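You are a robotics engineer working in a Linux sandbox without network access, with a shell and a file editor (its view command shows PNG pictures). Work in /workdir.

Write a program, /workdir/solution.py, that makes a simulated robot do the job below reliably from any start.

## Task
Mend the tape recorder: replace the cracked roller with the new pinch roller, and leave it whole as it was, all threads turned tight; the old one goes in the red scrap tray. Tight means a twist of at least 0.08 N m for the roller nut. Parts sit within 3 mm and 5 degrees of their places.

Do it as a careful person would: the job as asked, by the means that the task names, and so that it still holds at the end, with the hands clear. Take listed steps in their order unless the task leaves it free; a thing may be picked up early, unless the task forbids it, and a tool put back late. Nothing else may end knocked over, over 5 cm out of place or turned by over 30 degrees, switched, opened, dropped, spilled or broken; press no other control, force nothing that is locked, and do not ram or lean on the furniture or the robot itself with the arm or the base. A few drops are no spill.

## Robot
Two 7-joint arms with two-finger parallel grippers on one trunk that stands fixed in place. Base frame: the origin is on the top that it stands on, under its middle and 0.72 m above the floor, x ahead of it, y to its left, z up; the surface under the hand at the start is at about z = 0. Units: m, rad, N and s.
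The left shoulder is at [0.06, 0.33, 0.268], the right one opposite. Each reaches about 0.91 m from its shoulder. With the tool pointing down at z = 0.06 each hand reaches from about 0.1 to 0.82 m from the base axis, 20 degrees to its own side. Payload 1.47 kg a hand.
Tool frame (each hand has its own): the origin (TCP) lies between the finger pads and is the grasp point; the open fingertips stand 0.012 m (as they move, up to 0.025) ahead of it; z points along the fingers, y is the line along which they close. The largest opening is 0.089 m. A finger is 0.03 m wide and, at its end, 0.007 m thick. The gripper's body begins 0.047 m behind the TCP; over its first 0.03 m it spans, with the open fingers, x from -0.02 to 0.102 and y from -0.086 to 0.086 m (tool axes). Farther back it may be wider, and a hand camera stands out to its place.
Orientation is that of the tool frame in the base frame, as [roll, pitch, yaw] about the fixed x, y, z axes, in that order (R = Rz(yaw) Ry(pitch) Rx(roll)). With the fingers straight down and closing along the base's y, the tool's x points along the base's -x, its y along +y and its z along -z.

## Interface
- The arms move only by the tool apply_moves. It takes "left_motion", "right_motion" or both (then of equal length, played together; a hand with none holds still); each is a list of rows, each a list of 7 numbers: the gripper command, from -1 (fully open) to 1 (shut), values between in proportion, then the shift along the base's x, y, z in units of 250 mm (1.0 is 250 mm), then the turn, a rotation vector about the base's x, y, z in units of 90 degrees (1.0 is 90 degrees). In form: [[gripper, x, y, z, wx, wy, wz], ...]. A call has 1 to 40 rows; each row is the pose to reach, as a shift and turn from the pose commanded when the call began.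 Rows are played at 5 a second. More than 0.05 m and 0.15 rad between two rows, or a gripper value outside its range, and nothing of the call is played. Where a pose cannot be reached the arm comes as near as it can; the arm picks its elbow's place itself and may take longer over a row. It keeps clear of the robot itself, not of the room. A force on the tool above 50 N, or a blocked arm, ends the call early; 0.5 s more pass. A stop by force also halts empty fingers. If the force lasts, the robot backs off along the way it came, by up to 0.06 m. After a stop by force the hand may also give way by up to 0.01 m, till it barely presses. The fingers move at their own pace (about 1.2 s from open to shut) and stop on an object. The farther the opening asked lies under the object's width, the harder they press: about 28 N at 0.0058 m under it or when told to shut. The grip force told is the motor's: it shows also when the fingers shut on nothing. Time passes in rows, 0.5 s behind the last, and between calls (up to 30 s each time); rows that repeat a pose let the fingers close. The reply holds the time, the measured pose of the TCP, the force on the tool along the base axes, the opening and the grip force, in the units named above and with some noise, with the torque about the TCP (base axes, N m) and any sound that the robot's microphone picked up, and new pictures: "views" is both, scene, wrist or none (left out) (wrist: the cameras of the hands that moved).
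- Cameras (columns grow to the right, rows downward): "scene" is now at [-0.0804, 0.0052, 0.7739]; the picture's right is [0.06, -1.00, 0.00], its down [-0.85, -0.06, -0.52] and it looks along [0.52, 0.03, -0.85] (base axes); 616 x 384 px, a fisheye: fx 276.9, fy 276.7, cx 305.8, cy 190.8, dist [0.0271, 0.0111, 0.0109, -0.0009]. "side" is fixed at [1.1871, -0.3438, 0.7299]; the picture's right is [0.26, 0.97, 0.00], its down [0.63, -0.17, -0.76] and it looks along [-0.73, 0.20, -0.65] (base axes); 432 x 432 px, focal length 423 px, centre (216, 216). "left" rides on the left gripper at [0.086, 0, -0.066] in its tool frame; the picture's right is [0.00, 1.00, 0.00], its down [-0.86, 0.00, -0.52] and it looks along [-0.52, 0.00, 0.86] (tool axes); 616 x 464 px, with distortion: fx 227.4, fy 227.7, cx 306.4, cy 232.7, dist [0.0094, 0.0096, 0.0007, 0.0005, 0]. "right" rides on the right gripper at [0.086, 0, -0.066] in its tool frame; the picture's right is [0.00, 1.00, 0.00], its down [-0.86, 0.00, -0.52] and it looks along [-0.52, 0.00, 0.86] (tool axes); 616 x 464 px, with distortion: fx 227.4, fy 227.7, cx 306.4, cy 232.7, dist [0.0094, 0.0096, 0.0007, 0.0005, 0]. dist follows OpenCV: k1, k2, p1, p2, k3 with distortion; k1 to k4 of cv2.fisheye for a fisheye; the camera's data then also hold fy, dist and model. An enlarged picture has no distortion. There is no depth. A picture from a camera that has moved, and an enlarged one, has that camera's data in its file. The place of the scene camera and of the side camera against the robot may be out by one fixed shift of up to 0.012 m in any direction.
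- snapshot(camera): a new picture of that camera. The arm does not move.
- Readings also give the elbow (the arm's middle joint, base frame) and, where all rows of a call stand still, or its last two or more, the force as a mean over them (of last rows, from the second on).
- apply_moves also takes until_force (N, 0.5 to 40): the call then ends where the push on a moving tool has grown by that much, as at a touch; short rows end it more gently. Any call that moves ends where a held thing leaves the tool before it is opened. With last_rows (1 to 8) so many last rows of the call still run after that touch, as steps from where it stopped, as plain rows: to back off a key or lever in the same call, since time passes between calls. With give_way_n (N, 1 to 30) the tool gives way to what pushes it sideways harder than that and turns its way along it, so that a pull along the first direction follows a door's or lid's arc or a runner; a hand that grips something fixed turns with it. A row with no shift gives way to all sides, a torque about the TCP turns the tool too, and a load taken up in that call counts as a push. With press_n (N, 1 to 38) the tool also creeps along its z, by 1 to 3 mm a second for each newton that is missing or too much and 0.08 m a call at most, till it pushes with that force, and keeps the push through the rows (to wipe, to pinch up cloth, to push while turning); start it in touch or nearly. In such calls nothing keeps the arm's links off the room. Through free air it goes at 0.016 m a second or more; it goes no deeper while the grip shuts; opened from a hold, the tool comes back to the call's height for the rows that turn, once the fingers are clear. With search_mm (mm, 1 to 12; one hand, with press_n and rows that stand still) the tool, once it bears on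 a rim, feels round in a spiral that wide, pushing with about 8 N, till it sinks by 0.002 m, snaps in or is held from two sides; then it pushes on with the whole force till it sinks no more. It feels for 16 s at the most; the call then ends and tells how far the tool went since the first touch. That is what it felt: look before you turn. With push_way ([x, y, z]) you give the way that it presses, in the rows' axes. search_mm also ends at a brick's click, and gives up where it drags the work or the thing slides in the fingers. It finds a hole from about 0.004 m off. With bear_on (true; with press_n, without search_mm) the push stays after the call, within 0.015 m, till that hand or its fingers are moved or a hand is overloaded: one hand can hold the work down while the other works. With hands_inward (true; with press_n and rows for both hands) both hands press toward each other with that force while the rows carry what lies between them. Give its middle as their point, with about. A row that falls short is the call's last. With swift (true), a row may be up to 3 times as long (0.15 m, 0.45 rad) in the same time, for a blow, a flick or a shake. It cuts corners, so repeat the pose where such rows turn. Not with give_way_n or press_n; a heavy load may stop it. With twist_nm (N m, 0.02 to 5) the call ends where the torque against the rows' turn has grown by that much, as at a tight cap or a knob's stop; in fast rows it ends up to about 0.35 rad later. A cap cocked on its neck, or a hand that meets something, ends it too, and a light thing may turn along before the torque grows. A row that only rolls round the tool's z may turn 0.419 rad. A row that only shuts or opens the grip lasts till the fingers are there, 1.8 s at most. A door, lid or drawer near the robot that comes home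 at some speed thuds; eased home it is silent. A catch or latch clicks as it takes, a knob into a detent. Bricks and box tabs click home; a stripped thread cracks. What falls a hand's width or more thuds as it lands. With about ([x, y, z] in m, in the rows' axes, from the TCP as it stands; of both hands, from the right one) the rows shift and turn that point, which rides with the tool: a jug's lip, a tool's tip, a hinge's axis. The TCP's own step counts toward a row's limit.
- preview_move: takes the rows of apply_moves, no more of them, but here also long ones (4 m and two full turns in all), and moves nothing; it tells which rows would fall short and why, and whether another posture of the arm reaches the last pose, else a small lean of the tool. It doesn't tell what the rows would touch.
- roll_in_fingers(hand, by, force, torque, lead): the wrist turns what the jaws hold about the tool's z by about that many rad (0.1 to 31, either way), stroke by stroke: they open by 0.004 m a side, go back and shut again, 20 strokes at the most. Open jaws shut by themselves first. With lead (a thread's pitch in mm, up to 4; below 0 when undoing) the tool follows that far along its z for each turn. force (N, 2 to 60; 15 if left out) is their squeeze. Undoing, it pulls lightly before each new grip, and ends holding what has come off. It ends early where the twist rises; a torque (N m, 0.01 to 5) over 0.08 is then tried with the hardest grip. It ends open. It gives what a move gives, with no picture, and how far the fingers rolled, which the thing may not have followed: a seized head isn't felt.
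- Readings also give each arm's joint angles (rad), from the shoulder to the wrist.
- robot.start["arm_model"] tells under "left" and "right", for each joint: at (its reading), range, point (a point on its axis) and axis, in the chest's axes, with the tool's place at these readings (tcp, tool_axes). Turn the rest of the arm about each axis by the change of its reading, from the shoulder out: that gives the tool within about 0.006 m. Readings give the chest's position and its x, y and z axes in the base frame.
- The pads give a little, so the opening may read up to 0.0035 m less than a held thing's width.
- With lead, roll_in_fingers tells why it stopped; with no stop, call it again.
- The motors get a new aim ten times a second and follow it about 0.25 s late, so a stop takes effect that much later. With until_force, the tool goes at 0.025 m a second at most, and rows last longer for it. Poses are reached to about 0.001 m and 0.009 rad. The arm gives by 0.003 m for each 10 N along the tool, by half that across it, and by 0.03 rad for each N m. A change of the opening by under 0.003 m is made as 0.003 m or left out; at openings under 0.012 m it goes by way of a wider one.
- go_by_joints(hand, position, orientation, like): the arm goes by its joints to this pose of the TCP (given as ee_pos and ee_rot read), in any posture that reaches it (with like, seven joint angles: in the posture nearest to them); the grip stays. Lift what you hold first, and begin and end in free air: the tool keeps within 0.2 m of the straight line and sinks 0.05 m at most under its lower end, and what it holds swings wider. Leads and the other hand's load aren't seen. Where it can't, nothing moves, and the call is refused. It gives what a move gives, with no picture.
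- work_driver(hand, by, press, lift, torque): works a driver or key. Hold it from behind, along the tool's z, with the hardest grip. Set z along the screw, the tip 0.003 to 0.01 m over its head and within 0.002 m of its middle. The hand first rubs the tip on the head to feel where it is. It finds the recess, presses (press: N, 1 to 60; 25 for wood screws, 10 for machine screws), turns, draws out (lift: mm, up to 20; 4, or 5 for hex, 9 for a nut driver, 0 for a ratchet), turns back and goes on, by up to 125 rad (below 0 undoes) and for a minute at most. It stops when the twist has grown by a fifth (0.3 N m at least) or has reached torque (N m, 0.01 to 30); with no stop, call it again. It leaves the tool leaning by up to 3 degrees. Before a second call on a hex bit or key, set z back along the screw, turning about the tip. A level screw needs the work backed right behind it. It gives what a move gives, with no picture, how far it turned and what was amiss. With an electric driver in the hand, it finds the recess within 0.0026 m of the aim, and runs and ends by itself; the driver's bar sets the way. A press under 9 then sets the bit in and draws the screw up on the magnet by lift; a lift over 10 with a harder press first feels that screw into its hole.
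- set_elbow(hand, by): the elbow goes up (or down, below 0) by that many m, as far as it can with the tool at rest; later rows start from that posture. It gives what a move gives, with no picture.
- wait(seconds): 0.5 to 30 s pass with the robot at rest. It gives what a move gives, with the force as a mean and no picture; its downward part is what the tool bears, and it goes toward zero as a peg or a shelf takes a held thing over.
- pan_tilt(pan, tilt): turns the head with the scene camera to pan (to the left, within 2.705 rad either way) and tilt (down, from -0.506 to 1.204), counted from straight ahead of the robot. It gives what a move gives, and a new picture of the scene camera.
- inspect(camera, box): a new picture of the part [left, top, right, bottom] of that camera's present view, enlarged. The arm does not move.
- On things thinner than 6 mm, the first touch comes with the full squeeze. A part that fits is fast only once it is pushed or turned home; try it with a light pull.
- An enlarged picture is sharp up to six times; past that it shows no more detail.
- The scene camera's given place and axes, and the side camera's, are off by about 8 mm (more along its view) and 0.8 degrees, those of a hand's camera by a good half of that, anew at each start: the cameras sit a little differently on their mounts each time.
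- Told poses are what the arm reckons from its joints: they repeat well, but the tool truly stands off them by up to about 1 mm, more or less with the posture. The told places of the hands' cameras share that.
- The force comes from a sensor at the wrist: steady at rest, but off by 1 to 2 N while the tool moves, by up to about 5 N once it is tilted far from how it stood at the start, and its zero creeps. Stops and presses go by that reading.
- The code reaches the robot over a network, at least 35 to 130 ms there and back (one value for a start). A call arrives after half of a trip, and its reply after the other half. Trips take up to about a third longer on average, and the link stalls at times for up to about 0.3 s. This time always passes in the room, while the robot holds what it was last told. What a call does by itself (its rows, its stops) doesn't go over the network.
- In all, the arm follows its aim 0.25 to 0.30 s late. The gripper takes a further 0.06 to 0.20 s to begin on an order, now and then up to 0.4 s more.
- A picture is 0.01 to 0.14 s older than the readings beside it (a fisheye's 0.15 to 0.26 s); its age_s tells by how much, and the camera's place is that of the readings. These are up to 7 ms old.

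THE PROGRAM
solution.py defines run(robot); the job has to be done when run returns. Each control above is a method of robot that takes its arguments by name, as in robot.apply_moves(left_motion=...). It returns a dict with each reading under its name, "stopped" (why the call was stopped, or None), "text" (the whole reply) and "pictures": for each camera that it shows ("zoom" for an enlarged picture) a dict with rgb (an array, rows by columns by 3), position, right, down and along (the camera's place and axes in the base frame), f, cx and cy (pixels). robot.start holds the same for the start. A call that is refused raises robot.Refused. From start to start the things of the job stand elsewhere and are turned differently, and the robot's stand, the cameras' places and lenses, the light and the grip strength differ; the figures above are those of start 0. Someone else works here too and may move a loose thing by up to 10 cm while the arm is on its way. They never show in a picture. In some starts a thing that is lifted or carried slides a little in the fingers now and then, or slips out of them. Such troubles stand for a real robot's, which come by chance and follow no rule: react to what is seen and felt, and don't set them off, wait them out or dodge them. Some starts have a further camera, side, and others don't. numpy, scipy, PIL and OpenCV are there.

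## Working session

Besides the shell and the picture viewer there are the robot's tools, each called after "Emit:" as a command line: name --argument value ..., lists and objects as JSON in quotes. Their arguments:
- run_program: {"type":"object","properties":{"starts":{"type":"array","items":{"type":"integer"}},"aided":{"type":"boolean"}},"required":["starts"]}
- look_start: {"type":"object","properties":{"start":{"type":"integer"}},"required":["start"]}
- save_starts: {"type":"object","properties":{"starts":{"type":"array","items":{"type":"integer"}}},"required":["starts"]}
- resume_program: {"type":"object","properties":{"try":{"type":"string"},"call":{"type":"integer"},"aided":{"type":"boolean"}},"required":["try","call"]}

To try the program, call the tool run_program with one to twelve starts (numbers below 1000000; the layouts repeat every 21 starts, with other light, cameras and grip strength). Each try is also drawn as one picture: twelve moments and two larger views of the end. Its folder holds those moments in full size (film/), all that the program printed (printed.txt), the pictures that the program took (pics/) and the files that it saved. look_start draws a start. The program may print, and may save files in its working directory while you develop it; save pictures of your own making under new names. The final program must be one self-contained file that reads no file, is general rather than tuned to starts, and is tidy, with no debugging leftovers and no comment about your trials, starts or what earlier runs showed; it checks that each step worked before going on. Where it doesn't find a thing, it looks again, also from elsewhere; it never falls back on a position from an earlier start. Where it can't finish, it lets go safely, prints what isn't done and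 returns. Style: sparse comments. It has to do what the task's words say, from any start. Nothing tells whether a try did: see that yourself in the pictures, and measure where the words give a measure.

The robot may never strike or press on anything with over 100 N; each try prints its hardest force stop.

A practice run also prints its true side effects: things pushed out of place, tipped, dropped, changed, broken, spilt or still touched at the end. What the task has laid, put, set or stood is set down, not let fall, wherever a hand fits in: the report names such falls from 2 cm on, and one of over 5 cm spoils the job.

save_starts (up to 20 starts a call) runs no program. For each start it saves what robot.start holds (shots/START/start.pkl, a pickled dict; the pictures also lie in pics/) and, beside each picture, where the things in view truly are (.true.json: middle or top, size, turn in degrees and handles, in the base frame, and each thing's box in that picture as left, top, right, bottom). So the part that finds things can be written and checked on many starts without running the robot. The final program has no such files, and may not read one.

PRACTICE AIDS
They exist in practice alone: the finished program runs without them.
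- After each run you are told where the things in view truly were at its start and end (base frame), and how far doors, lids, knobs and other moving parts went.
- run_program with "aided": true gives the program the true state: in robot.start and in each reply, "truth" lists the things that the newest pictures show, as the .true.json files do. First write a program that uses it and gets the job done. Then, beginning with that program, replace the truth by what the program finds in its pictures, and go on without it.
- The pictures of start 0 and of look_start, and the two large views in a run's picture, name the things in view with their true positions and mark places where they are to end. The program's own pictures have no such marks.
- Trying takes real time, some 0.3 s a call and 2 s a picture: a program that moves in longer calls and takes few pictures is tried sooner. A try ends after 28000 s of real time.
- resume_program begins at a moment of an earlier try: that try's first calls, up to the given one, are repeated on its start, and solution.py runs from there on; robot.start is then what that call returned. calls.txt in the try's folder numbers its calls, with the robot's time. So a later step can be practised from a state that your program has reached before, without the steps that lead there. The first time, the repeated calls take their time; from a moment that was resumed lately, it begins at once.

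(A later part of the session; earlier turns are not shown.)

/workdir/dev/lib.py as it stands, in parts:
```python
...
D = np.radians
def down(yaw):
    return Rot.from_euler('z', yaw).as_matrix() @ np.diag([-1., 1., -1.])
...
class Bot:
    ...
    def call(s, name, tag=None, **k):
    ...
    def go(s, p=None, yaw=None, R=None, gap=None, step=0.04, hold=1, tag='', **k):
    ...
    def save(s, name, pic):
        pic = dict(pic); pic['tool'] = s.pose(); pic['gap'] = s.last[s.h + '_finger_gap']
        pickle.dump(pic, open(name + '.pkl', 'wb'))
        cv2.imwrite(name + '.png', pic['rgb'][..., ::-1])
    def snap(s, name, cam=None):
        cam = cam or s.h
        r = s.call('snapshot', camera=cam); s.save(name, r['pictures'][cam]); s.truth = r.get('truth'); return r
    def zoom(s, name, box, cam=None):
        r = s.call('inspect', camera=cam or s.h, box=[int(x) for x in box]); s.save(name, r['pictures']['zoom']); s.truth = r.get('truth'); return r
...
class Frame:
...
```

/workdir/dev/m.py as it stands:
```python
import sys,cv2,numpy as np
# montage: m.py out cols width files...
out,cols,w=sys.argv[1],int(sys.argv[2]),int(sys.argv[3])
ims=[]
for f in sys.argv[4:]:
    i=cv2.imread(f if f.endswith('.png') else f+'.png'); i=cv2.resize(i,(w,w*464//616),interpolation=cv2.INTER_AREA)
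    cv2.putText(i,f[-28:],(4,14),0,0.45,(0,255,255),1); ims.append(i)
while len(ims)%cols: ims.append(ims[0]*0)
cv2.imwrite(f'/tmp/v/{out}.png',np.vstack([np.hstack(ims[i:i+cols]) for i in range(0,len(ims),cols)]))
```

Emit:
run_program --starts '[10]' --aided true

```text
start 10: the program ran to its end; ended at 105 s after 68 calls; force stops 0; side effects: none; picture: runs/014_start10/film.png
truly, at the start (base frame, m): tape recorder middle [0.465, 0.051, 0.061], turned -178.0 degrees; pinch roller middle [0.679, 0.117, 0.014], turned -178.0 degrees; head cover middle [0.464, 0.109, 0.101], turned -178.0 degrees; red scrap tray inside top [0.219, 0.084, 0.012], turned -178.0 degrees; repair board middle [0.465, 0.051, 0.004], turned -178.0 degrees; red scrap tray middle [0.219, 0.084, 0.019], turned -178.0 degrees; recorder leaflet middle [0.68, -0.238, 0.107], turned -174.0 degrees
truly, at the end (base frame, m): tape recorder middle [0.465, 0.051, 0.061], turned -178.0 degrees; pinch roller middle [0.679, 0.117, 0.014], turned -178.0 degrees; roller nut middle [0.428, 0.112, 0.108], turned -178.0 degrees; head cover middle [0.222, -0.028, 0.026], turned 2.0 degrees; cracked roller middle [0.428, 0.112, 0.095], turned -178.0 degrees; red scrap tray inside top [0.219, 0.084, 0.012], turned -178.0 degrees; repair board middle [0.465, 0.051, 0.004], turned -178.0 degrees; red scrap tray middle [0.219, 0.084, 0.019], turned -178.0 degrees; recorder leaflet middle [0.68, -0.238, 0.107], turned -174.0 degrees
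fingers t=43.7 p=[0.4634, 0.1088, 0.2001] yaw=-178.1 F=[0.0, -0.3, 0.1] M=[0.06, 0.0, -0.01] gap=0.07 gf=0.0 j7=0.536 st= 
 t=47.6 p=[0.4627, 0.1092, 0.1219] yaw=-178.1 F=[0.0, -0.3, 0.0] M=[0.04, -0.01, -0.01] gap=0.07 gf=0.0 j7=0.506 st= 
fingers t=49.6 p=[0.4627, 0.1093, 0.1222] yaw=-178.1 F=[0.0, -0.1, 0.3] M=[0.03, 0.01, -0.01] gap=0.0532 gf=27.3 j7=0.506 st= 
 t=53.9 p=[0.463, 0.1095, 0.1919] yaw=-178.1 F=[0.1, -0.1, -0.5] M=[0.03, 0.02, -0.01] gap=0.0532 gf=26.8 j7=0.534 st= ['heard: pop']
 t=60.3 p=[0.2225, -0.0278, 0.2001] yaw=2.0 F=[0.1, 0.1, -0.3] M=[0.01, 0.02, -0.01] gap=0.0532 gf=27.1 j7=-1.922 st= 
 t=62.1 p=[0.2225, -0.0267, 0.0601] yaw=2.1 F=[0.1, 0.0, -0.2] M=[0.01, 0.02, -0.01] gap=0.0532 gf=26.5 j7=-1.972 st= 
 t=64.4 p=[0.223, -0.0277, 0.047] yaw=2.1 F=[0.2, -0.2, 0.7] M=[0.04, 0.08, 0.0] gap=0.0532 gf=27.2 j7=-1.983 st=stopped in row 9 
fingers t=66.2 p=[0.223, -0.0277, 0.047] yaw=2.1 F=[0.1, 0.0, 0.2] M=[0.01, 0.01, -0.01] gap=0.0752 gf=0.0 j7=-1.983 st= 
 t=67.6 p=[0.2223, -0.0266, 0.1501] yaw=2.1 F=[0.0, 0.1, 0.0] M=[-0.01, 0.0, -0.02] gap=0.0752 gf=0.1 j7=-1.939 st= 
 t=68.9 p=[0.2221, -0.0273, 0.2003] yaw=2.1 F=[0.0, 0.1, -0.1] M=[0.01, 0.0, -0.01] gap=0.0752 gf=0.1 j7=-1.932 st=
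```

```bash
cd /workdir; cat > dev/geo.py <<'E'
import numpy as np, cv2, pickle
from scipy.spatial.transform import Rotation as Rot
def load(n): return pickle.load(open(n + '.pkl', 'rb'))
def project(p, P, err=None):
    A = np.array([p['right'], p['down'], p['along']]); q = (np.asarray(P) - p['position']) @ A.T
    if err is not None: q = (q - err[:3]) @ Rot.from_rotvec(err[3:]).as_matrix()
    z = np.maximum(q[..., 2], 1e-3); x, y = q[..., 0] / z, q[..., 1] / z
    m = p.get('model')
    if m == 'fisheye':
        r = np.hypot(x, y) + 1e-12; t = np.arctan(r); k = p['dist']; t2 = t * t
        s = t * (1 + t2 * (k[0] + t2 * (k[1] + t2 * (k[2] + t2 * k[3])))) / r; x, y = x * s, y * s
    elif m:
        k1, k2, p1, p2, k3 = p['dist']; r2 = x * x + y * y; s = 1 + r2 * (k1 + r2 * (k2 + r2 * k3))
        x, y = x * s + 2 * p1 * x * y + p2 * (r2 + 2 * x * x), y * s + p1 * (r2 + 2 * y * y) + 2 * p2 * x * y
    return np.stack([p['cx'] + p['f'] * x, p['cy'] + p.get('fy', p['f']) * y], -1)
def ortho(p, x0, y0, yaw, z, xr, yr, res, err=None):
    X, Y = np.meshgrid(np.arange(xr[0], xr[1], res), np.arange(yr[1], yr[0], -res))
    c, s = np.cos(yaw), np.sin(yaw)
    uv = project(p, np.stack([x0 + c * X - s * Y, y0 + s * X + c * Y, X * 0 + z], -1), err).astype(np.float32)
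    return cv2.remap(p['rgb'], uv[..., 0], uv[..., 1], cv2.INTER_LINEAR)
E
cat > /tmp/o.py <<'E'
import sys; sys.path.insert(0,'/workdir/dev')
from geo import *
ims=[]
for n,z in (('a1z',0.083),('a1z',0.1),('b1z',0.119),('c1z',0.085)):
    p=load('/workdir/runs/014_start10/'+n)
    i=ortho(p,0.465,0.051,np.radians(-178),z,(-.16,.16),(-.14,.14),0.0005)[...,::-1].copy()
    for x in range(-150,151,50):
        cv2.line(i,(320+2*x,0),(320+2*x,560),(0,255,255),1); cv2.putText(i,str(x),(322+2*x,12),0,.4,(0,255,255))
    for y in range(-100,101,50):
        cv2.line(i,(0,280-2*y),(640,280-2*y),(0,255,255),1); cv2.putText(i,str(y),(2,278-2*y),0,.4,(0,255,255))
    ims.append(i[:560,:640])
cv2.imwrite('/tmp/v/a.png',np.vstack([np.hstack(ims[:2]),np.hstack(ims[2:])]))
E
python3 /tmp/o.py
```

```text
(no output)
```

View /tmp/v/a.png

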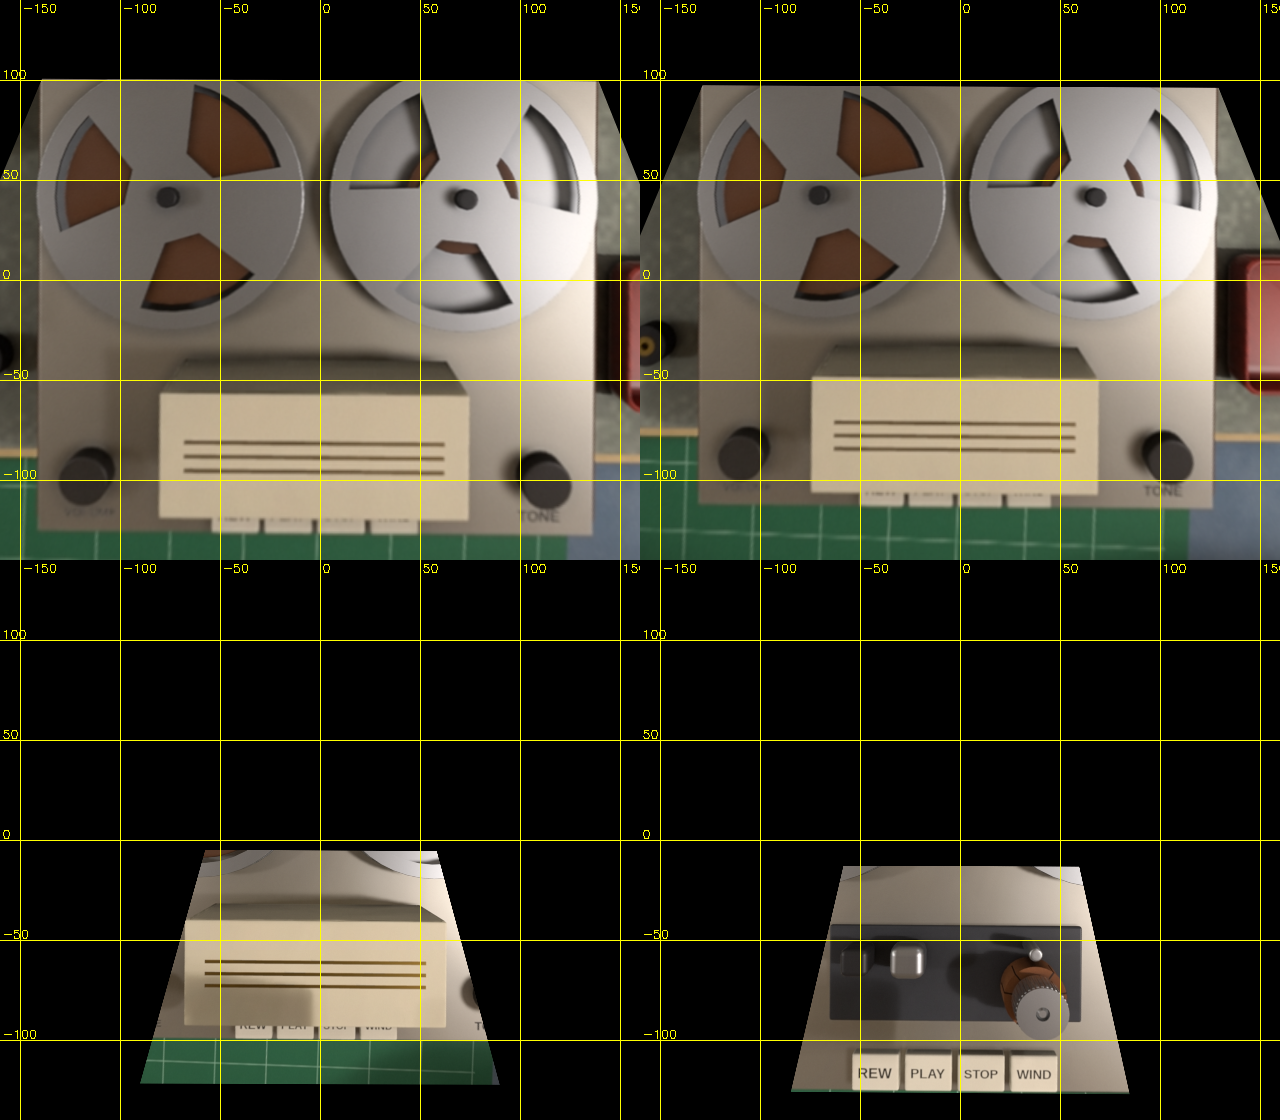

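```bash
cd /workdir; cat > /tmp/hull.py <<'E'
import sys,json,os; sys.path.insert(0,'/workdir/dev')
from geo import *
def purple(rgb):
    f=cv2.GaussianBlur(rgb.astype(np.float32),(0,0),0.8); R,G,B=f[...,0],f[...,1],f[...,2]
    return (B>1.28*G+2)&(R>1.0*G)&(B>1.12*R)&(B>22)
X,Y,Z=np.meshgrid(np.arange(-.7,.1,.008),np.arange(-.25,.5,.008),np.arange(0.01,.42,.008),indexing='ij')
L=np.stack([X,Y,Z],-1).reshape(-1,3)
tiles=[]
for s in range(21):
    d=pickle.load(open(f'shots/{s}/start.pkl','rb')); t={x['name']:x for x in json.load(open(f'shots/{s}/pics/000_scene.true.json'))['things']}
    r=t['tape recorder']; R=Rot.from_euler('z',r['yaw'],degrees=True).as_matrix(); W=L@R.T+[*r['centre'][:2],0]
    votes=np.zeros(len(W),int); seen=np.zeros(len(W),int)
    for c,p in d['pictures'].items():
        m=cv2.dilate(purple(p['rgb']).astype(np.uint8),np.ones((3,3)))
        uv=project(p,W).round().astype(int); h,w=m.shape
        ok=(uv[:,0]>=0)&(uv[:,0]<w)&(uv[:,1]>=0)&(uv[:,1]<h)&((W-p['position'])@p['along']>0.03)
        votes[ok]+=m[uv[ok,1],uv[ok,0]]; seen+=ok
    k=(votes>=3) if (votes>=3).sum()>100 else (votes>=2)
    if k.sum()==0: print(s,'none'); continue
    Q=L[k]; print(s,votes.max(),k.sum(),np.percentile(Q,2,0).round(3),np.percentile(Q,98,0).round(3), 'base',W[k].mean(0).round(2))
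E
python3 /tmp/hull.py; python3 dev/m.py a 6 300 $(for s in 2 3 4 6 7 9 10 11 13 14 15 16 17 18 19 20 5 8; do echo shots/$s/pics/000_side.png; done)
```

```text
0 4 3863 [-0.308  0.126  0.01 ] [-0.156  0.222  0.258] base [ 0.58 -0.43  0.13]
1 4 2089 [-0.364  0.11   0.01 ] [-0.228  0.214  0.21 ] base [ 0.74 -0.06  0.1 ]
2 4 2905 [-0.324  0.086  0.01 ] [-0.172  0.19   0.242] base [ 0.77 -0.06  0.1 ]
3 4 4195 [-0.372 -0.05   0.018] [-0.196  0.054  0.258] base [ 0.77 -0.06  0.13]
4 4 3963 [-0.396  0.03   0.01 ] [-0.188  0.142  0.25 ] base [ 0.79 -0.05  0.12]
5 4 2242 [-0.276  0.206  0.018] [-0.18  0.31  0.25] base [ 0.5  -0.51  0.13]
6 4 2952 [-0.388  0.03   0.018] [-0.212  0.126  0.218] base [ 0.75 -0.07  0.12]
7 4 5313 [-0.516 -0.074  0.018] [-0.292  0.022  0.264] base [ 0.79 -0.06  0.12]
8 4 3244 [-0.348  0.102  0.01 ] [-0.164  0.206  0.211] base [ 0.5  -0.43  0.09]
9 3 832 [-0.444 -0.01   0.034] [-0.324  0.038  0.218] base [ 0.85 -0.08  0.12]
10 3 283 [-0.436  0.062  0.01 ] [-0.34   0.118  0.101] base [ 0.85 -0.03  0.05]
11 2 2940 [-0.54   0.166  0.01 ] [-0.412  0.246  0.266] base [-0.09 -0.15  0.12]
12 4 4073 [-0.428  0.142  0.01 ] [-0.172  0.238  0.234] base [ 0.58 -0.45  0.1 ]
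13 4 1823 [-0.456 -0.042  0.034] [-0.284  0.03   0.214] base [ 0.87 -0.06  0.12]
14 4 4354 [-0.428  0.03   0.018] [-0.244  0.134  0.226] base [ 0.86 -0.05  0.12]
15 4 802 [-0.324  0.158  0.01 ] [-0.228  0.246  0.194] base [ 0.73 -0.07  0.1 ]
16 3 490 [-0.46   0.158  0.01 ] [-0.372  0.214  0.098] base [ 0.86 -0.04  0.05]
17 2 2896 [-0.452 -0.01   0.01 ] [-0.316  0.094  0.17 ] base [ 0.85 -0.06  0.09]
18 4 4314 [-0.364  0.11   0.01 ] [-0.188  0.222  0.256] base [ 0.49 -0.44  0.12]
19 4 6076 [-0.46   0.126  0.01 ] [-0.228  0.246  0.25 ] base [ 0.79 -0.08  0.12]
20 2 5385 [-0.492  0.022  0.018] [-0.324  0.134  0.266] base [ 0.87 -0.06  0.14]
```

View /tmp/v/a.png

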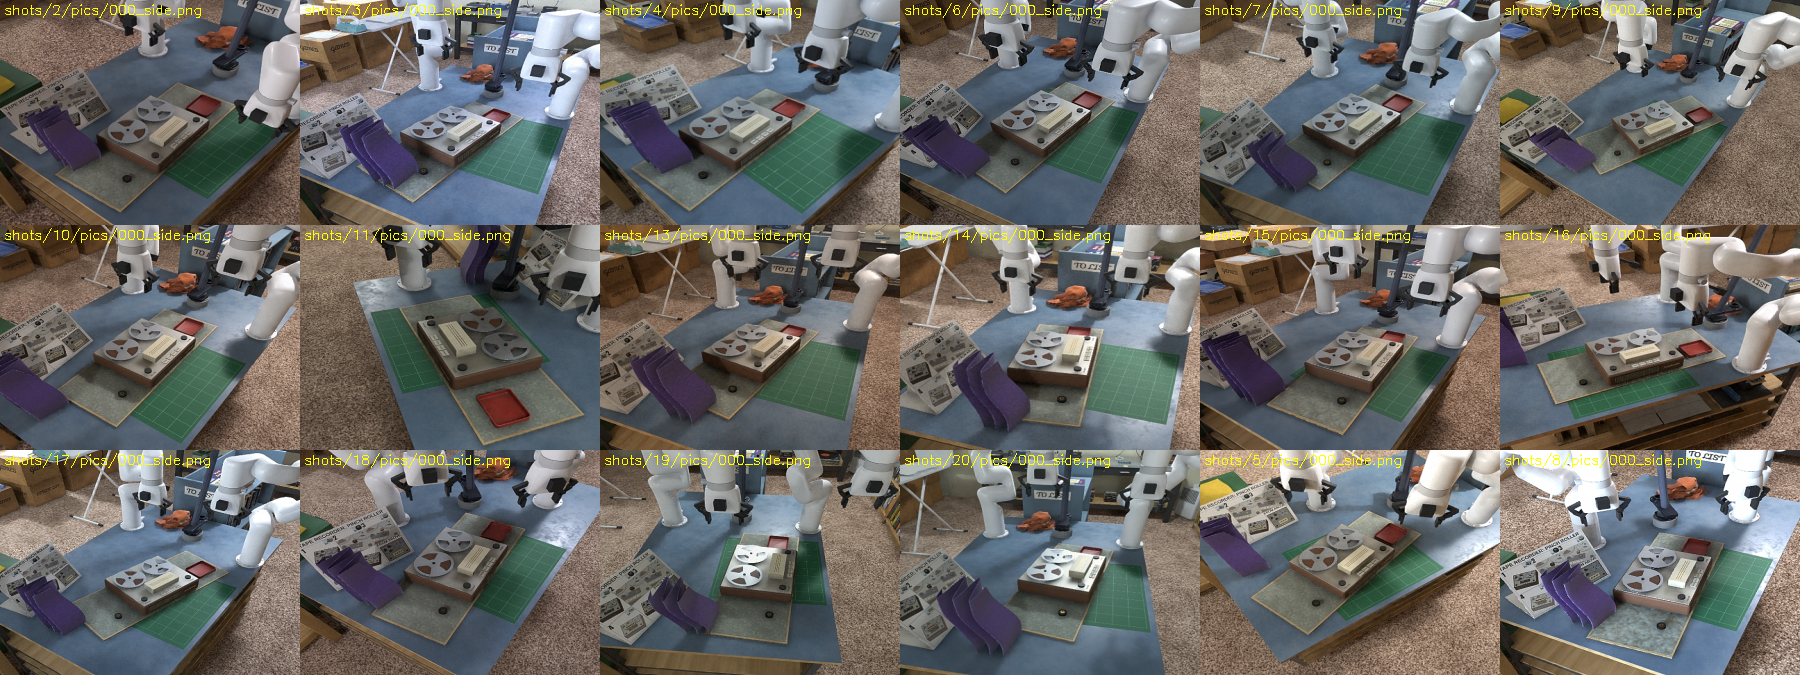

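```bash
cd /workdir; cat > dev/p1.py <<'E'
def run(robot):
    b = Bot(robot, 'left'); o = Bot(robot, 'right')
    o.go([0.35, -0.38, 0.40], tag=None)
    F = Frame(0.476, 0.01, D(168))
    for k, (x, y, z, a) in enumerate([(-0.15, -0.06, 0.36, 180), (-0.15, -0.15, 0.30, 125), (-0.18, -0.2, 0.2, 110), (-0.15, 0.0, 0.36, 270), (-0.17, -0.08, 0.36, 0), (-0.17, -0.08, 0.36, 90)]):
        if k in (3,): b.go(F(-0.15, -0.2, 0.36), tag=None)
        b.go(F(x, y, z), F.yaw + D(a), hold=3); b.snap(f'h{k}')
    b.go([0.45, 0.10, 0.30], D(0))
    R = Rot.from_rotvec([D(59), 0, 0]).as_matrix() @ down(D(90))
    R = np.array([[-1, 0, 0], [0, 0, 1.], [0, 1, 0]]).T
    o.go([0.45, -0.25, 0.42], R=Rot.from_rotvec([D(80), 0, 0]).as_matrix() @ down(0), hold=3)
    for k, (a, g) in enumerate([(0, 0.089), (90, 0.089), (90, 0.04)]):
        b.go([0.45, 0.10, 0.28], D(a), gap=g, hold=6)
        r = b.call('inspect', camera='right', box=[130, 60, 490, 400]); b.save(f'g{k}', r['pictures']['zoom'])
E
cat dev/lib.py dev/p1.py > solution.py
```

```text
(no output)
```

Emit:
run_program --starts '[3]'

```text
start 3: the program ran to its end; ended at 46 s after 25 calls; force stops 0; side effects: none; picture: runs/015_start3/film.png
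truly, at the start (base frame, m): tape recorder middle [0.476, 0.01, 0.061], turned 168.0 degrees; pinch roller middle [0.699, 0.024, 0.014], turned 168.0 degrees; head cover middle [0.488, 0.067, 0.101], turned 168.0 degrees; red scrap tray inside top [0.245, 0.1, 0.012], turned 168.0 degrees; red scrap tray middle [0.245, 0.1, 0.019], turned 168.0 degrees; repair board middle [0.476, 0.01, 0.004], turned 168.0 degrees
truly, at the end (base frame, m): tape recorder middle [0.476, 0.01, 0.061], turned 168.0 degrees; pinch roller middle [0.699, 0.024, 0.014], turned 168.0 degrees; head cover middle [0.488, 0.067, 0.101], turned 168.0 degrees; red scrap tray inside top [0.245, 0.1, 0.012], turned 168.0 degrees; repair board middle [0.476, 0.01, 0.004], turned 168.0 degrees; red scrap tray middle [0.245, 0.1, 0.019], turned 168.0 degrees; recorder leaflet middle [0.7, -0.297, 0.107], turned 179.0 degrees
 t=6.6 p=[0.6244, 0.0448, 0.3579] yaw=-11.7 F=[-0.1, -0.1, 0.0] M=[0.01, -0.02, 0.0] gap=0.0888 gf=0.1 j7=-2.812 st= ['left hand out of reach, approached as far as the arm can: row 9 (row 9: the arm is stretched; short by 0.013 m and 0.0 rad)']
 t=16.3 p=[0.6542, 0.1261, 0.2999] yaw=-67.2 F=[0.1, -0.2, -0.1] M=[0.03, 0.02, 0.01] gap=0.0888 gf=0.1 j7=2.208 st= 
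 t=18.2 p=[0.6937, 0.1687, 0.2] yaw=-81.9 F=[0.2, -0.1, -0.3] M=[0.02, 0.02, 0.0] gap=0.0888 gf=0.0 j7=1.866 st= 
 t=24.5 p=[0.6402, 0.0779, 0.3576] yaw=178.1 F=[0.2, 0.0, 0.1] M=[0.0, 0.02, 0.01] gap=0.0888 gf=0.0 j7=0.38 st= ['left hand out of reach, approached as far as the arm can: row 3 (row 3: the arm is stretched; short by 0.008 m and 0.14 rad)']
 t=25.5 p=[0.6417, 0.0763, 0.3572] yaw=177.2 F=[-0.3, 0.1, -0.3] M=[-0.02, -0.05, 0.01] gap=0.0888 gf=0.0 j7=0.363 st= ['left hand out of reach, approached as far as the arm can: row 1 (row 1: the arm is stretched; short by 0.014 m and 0.07 rad)']
 t=26.6 p=[0.6414, 0.0749, 0.3567] yaw=-175.6 F=[0.0, 0.1, -0.3] M=[-0.01, 0.0, 0.0] gap=0.0888 gf=0.0 j7=0.49 st= ['left hand out of reach, approached as far as the arm can: row 2 (row 2: the arm is stretched; short by 0.005 m and 0.122 rad)']
 t=33.0 p=[0.4497, 0.0999, 0.2996] yaw=0.2 F=[-0.2, -0.3, 0.0] M=[0.04, -0.03, 0.0] gap=0.0888 gf=0.1 j7=-2.627 st= 
 t=36.3 p=[0.4501, -0.2503, 0.4196] yaw=-0.1 F=[2.7, -2.6, 0.0] M=[0.02, 0.09, 0.39] gap=0.0888 gf=0.1 j7=-2.779 st= 
 t=38.4 p=[0.4502, 0.0999, 0.2797] yaw=0.3 F=[0.2, 0.1, 0.1] M=[-0.01, 0.03, 0.0] gap=0.0888 gf=0.0 j7=-2.625 st= 
 t=42.7 p=[0.4502, 0.1001, 0.2792] yaw=90.0 F=[-0.3, -0.1, 0.2] M=[0.02, -0.05, 0.0] gap=0.0888 gf=0.1 j7=-1.059 st= 
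 t=45.7 p=[0.4501, 0.1001, 0.2798] yaw=90.0 F=[-0.2, 0.0, -0.1] M=[-0.01, -0.03, 0.01] gap=0.0405 gf=0.1 j7=-1.059 st=
```

```bash
cd /workdir/runs/015_start3; python3 /workdir/dev/m.py a 3 520 h0 h1 h2 h3 h4 h5 g0 g1 g2
```

```text
(no output)
```

View /tmp/v/a.png

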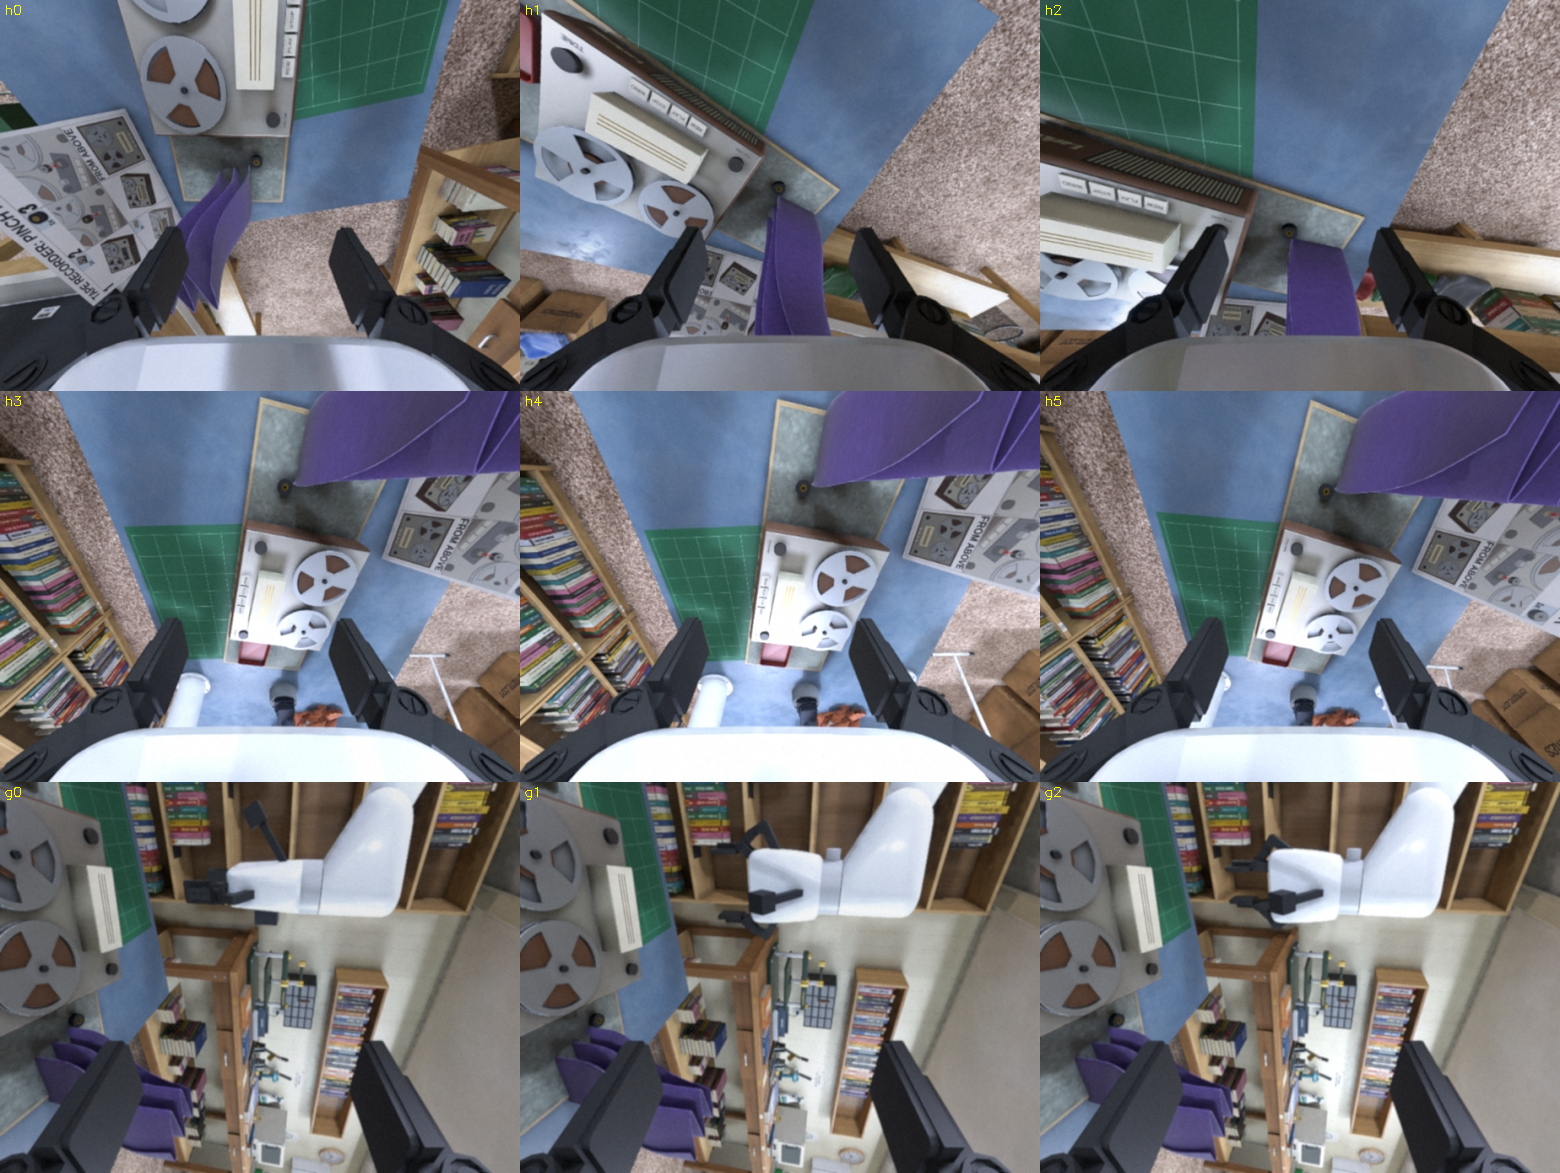

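```bash
cd /workdir; cat > /tmp/hull2.py <<'E'
import sys,json,os; sys.path.insert(0,'/workdir/dev')
from geo import *
def purple(rgb):
    f=cv2.GaussianBlur(rgb.astype(np.float32),(0,0),0.8); R,G,B=f[...,0],f[...,1],f[...,2]
    return (B>1.28*G+2)&(R>0.95*G)&(B>1.12*R)&(B>22)
X,Y,Z=np.meshgrid(np.arange(-.45,-.1,.004),np.arange(-.15,.2,.004),np.arange(0.01,.32,.004),indexing='ij')
L=np.stack([X,Y,Z],-1).reshape(-1,3)
R=Rot.from_euler('z',168,degrees=True).as_matrix(); W=L@R.T+[.476,.01,0]
d=pickle.load(open(f'shots/3/start.pkl','rb'))
pics=[load(f'runs/015_start3/h{k}') for k in (0,1,2,3,5)]+[d['pictures'][c] for c in ('side','left','right')]
yes=np.zeros(len(W),int); no=yes.copy()
for p in pics:
    m=cv2.dilate(purple(p['rgb']).astype(np.uint8),np.ones((7,7)))
    uv=project(p,W).round().astype(int); h,w=m.shape
    ok=(uv[:,0]>=0)&(uv[:,0]<w)&(uv[:,1]>=0)&(uv[:,1]<h)&((W-p['position'])@p['along']>0.03)
    if p.get('model'): ok&=~((uv[:,1]>395)|((uv[:,1]>265)&(abs(uv[:,0]-306)>80)))
    yes[ok]+=m[uv[ok,1],uv[ok,0]]; no[ok]+=1-m[uv[ok,1],uv[ok,0]]
k=(yes>=2)&(no==0); Q=L[k]
for z in np.arange(0.01,.32,.03):
    q=Q[abs(Q[:,2]-z)<.005]
    if len(q): print(round(z,2),q.min(0)[:2].round(3),q.max(0)[:2].round(3))
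E
python3 /tmp/hull2.py
cat > dev/p1.py <<'E'
def run(robot):
    b = Bot(robot, 'left'); o = Bot(robot, 'right')
    o.go([0.35, -0.38, 0.40], tag=None)
    F = Frame(0.476, 0.01, D(168))
    b.go(F(-0.15, -0.16, 0.25), F.yaw + D(90), gap=0)
    b.go(F(-0.25, -0.11, 0.09), hold=2)
    b.snap('a')
    b.go(F(-0.25, -0.01, 0.09), until_force=1.5, step=0.004)
    b.snap('b'); b.snap('c', 'side')
    b.go(F(-0.25, -0.11, 0.09), hold=2)
    b.snap('d')
E
cat dev/lib.py dev/p1.py > solution.py
```

```text
0.01 [-0.354 -0.05 ] [-0.226  0.038]
0.04 [-0.366 -0.05 ] [-0.226  0.042]
0.07 [-0.366 -0.054] [-0.222  0.046]
0.1 [-0.37  -0.046] [-0.226  0.05 ]
0.13 [-0.374 -0.034] [-0.234  0.062]
0.16 [-0.378 -0.022] [-0.242  0.07 ]
0.19 [-0.382 -0.018] [-0.246  0.078]
0.22 [-0.39 -0.01] [-0.254  0.09 ]
0.25 [-0.386 -0.014] [-0.254  0.098]
0.28 [-0.334 -0.014] [-0.262  0.034]
```

Emit:
run_program --starts '[3]' --aided true

```text
start 3: the program ran to its end; ended at 15 s after 10 calls; force stops 0; side effects: none; picture: runs/016_start3/film.png
truly, at the start (base frame, m): tape recorder middle [0.476, 0.01, 0.061], turned 168.0 degrees; pinch roller middle [0.699, 0.024, 0.014], turned 168.0 degrees; head cover middle [0.488, 0.067, 0.101], turned 168.0 degrees; red scrap tray inside top [0.245, 0.1, 0.012], turned 168.0 degrees; red scrap tray middle [0.245, 0.1, 0.019], turned 168.0 degrees; repair board middle [0.476, 0.01, 0.004], turned 168.0 degrees
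truly, at the end (base frame, m): tape recorder middle [0.476, 0.01, 0.061], turned 168.0 degrees; pinch roller middle [0.699, 0.024, 0.014], turned 168.0 degrees; head cover middle [0.488, 0.067, 0.101], turned 168.0 degrees; red scrap tray inside top [0.245, 0.1, 0.012], turned 168.0 degrees; repair board middle [0.476, 0.01, 0.004], turned 168.0 degrees; recorder leaflet middle [0.7, -0.297, 0.107], turned 179.0 degrees
 t=10.5 p=[0.6559, 0.1348, 0.2497] yaw=-102.0 F=[-0.1, 0.0, -0.2] M=[0.0, -0.01, 0.0] gap=0.0 gf=21.6 j7=1.344 st= 
 t=12.6 p=[0.7311, 0.0743, 0.1106] yaw=-102.1 F=[-0.7, -0.6, 0.4] M=[0.09, -0.06, 0.0] gap=0.0 gf=22.0 j7=1.581 st= ['left hand out of reach, approached as far as the arm can: row 5 (row 5: the arm is stretched; short by 0.026 m and 0.0 rad)']
 t=14.2 p=[0.7277, 0.0635, 0.1085] yaw=-102.0 F=[-0.3, 0.1, -0.1] M=[0.0, -0.05, 0.01] gap=0.0 gf=21.7 j7=1.623 st= ['left hand out of reach, approached as far as the arm can: row 4 (row 4: the arm is stretched; short by 0.005 m and 0.0 rad)']
 t=15.3 p=[0.7287, 0.0641, 0.1063] yaw=-102.0 F=[-0.1, 0.0, 0.0] M=[0.0, -0.02, 0.01] gap=0.0 gf=21.5 j7=1.621 st= ['left hand out of reach, approached as far as the arm can: row 1 (row 1: the arm is stretched; short by 0.022 m and 0.0 rad)']
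```

```bash
cd /workdir; cat > dev/p1.py <<'E'
def run(robot):
    b = Bot(robot, 'left', grip=1.0)
    F = Frame(0.476, 0.01, D(168))
    y = F.yaw + D(110)
    R = down(y) @ Rot.from_rotvec([0, -D(25), 0]).as_matrix()
    print(R[:, 2])
    b.go(F(-0.2, -0.16, 0.2), R=R)
    b.go(F(-0.255, -0.11, 0.10), hold=2)
    b.snap('a')
    b.go(F(-0.255, -0.02, 0.10), until_force=1.5, step=0.004)
    b.snap('b'); b.zoom('c', [80, 130, 280, 330], 'side')
    b.go(F(-0.255, -0.11, 0.10), hold=2)
    b.snap('d')
E
cat dev/lib.py dev/p1.py > solution.py
```

```text
(no output)
```

Emit:
resume_program --try "016_start3" --call 3 --aided true

```text
start 3: the program ran to its end; ended at 22 s after 8 calls; force stops 0; side effects: none; picture: runs/017_start3/film.png
truly, at the start (base frame, m): tape recorder middle [0.476, 0.01, 0.061], turned 168.0 degrees; pinch roller middle [0.699, 0.024, 0.014], turned 168.0 degrees; head cover middle [0.488, 0.067, 0.101], turned 168.0 degrees; red scrap tray inside top [0.245, 0.1, 0.012], turned 168.0 degrees; red scrap tray middle [0.245, 0.1, 0.019], turned 168.0 degrees; repair board middle [0.476, 0.01, 0.004], turned 168.0 degrees
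truly, at the end (base frame, m): tape recorder middle [0.476, 0.01, 0.061], turned 168.0 degrees; pinch roller middle [0.699, 0.024, 0.014], turned 168.0 degrees; head cover middle [0.488, 0.067, 0.101], turned 168.0 degrees; red scrap tray inside top [0.245, 0.1, 0.012], turned 168.0 degrees; repair board middle [0.476, 0.01, 0.004], turned 168.0 degrees; recorder leaflet middle [0.7, -0.297, 0.107], turned 179.0 degrees
[ 0.05881709 -0.41850537 -0.90630779]
 t=12.2 p=[0.7047, 0.1257, 0.2] yaw=-82.0 F=[0.6, 0.4, -0.4] M=[-0.07, 0.08, -0.05] gap=0.0 gf=21.0 j7=1.466 st= 
 t=14.0 p=[0.7487, 0.0646, 0.1001] yaw=-82.0 F=[0.3, 0.3, -0.1] M=[-0.05, 0.04, -0.02] gap=0.0 gf=21.8 j7=1.56 st= 
 t=19.6 p=[0.7295, -0.023, 0.1] yaw=-82.0 F=[0.3, 0.4, 0.2] M=[-0.05, 0.04, -0.02] gap=0.0 gf=21.3 j7=1.712 st= 
 t=21.5 p=[0.7485, 0.0655, 0.1003] yaw=-82.0 F=[0.4, 0.0, 0.0] M=[0.01, 0.05, -0.02] gap=0.0 gf=21.4 j7=1.559 st=
```

```bash
cd /workdir/runs/017_start3; python3 /workdir/dev/m.py a 4 400 a b c d
```

```text
(no output)
```

View /tmp/v/a.png

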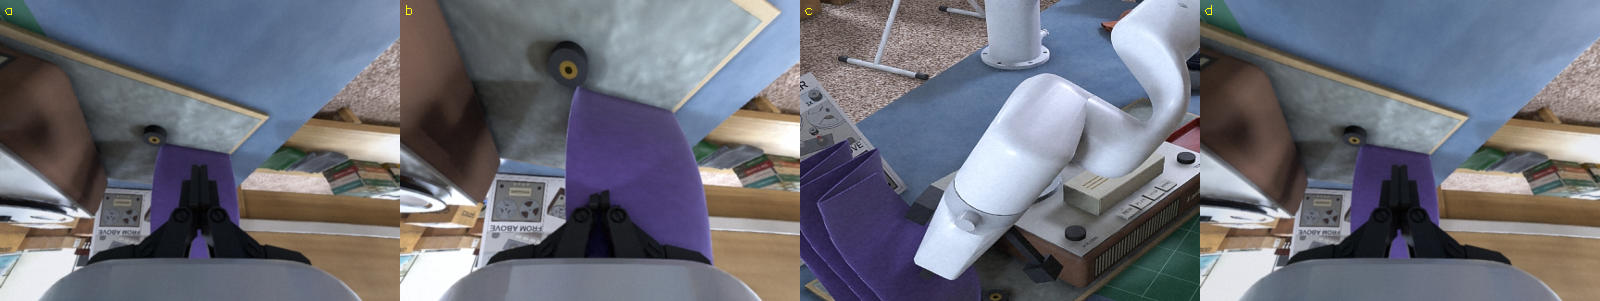

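```bash
cd /workdir; cat > /tmp/o.py <<'E'
import sys; sys.path.insert(0,'/workdir/dev')
from geo import *
ims=[]
for n in ('g0','g1','g2'):
    p=load('/workdir/runs/015_start3/'+n)
    X,Z=np.meshgrid(np.arange(-.14,.14,.0005),np.arange(.30,-.05,-.0005))
    uv=project(p,np.stack([.45+X,X*0+.10,.28+Z],-1)).astype(np.float32)
    i=cv2.remap(p['rgb'],uv[...,0],uv[...,1],cv2.INTER_CUBIC)[...,::-1].copy()
    i=(255*(i/255.)**.6).astype(np.uint8)
    for x in range(-100,101,50):
        cv2.line(i,(280+2*x,0),(280+2*x,700),(0,255,255),1); cv2.putText(i,str(x),(282+2*x,12),0,.4,(0,255,255))
    for y in range(0,301,50):
        cv2.line(i,(0,600-2*y),(640,600-2*y),(0,255,255),1); cv2.putText(i,str(y),(2,598-2*y),0,.4,(0,255,255))
    ims.append(i)
cv2.imwrite('/tmp/v/a.png',np.hstack(ims))
E
python3 /tmp/o.py
```

```text
(no output)
```

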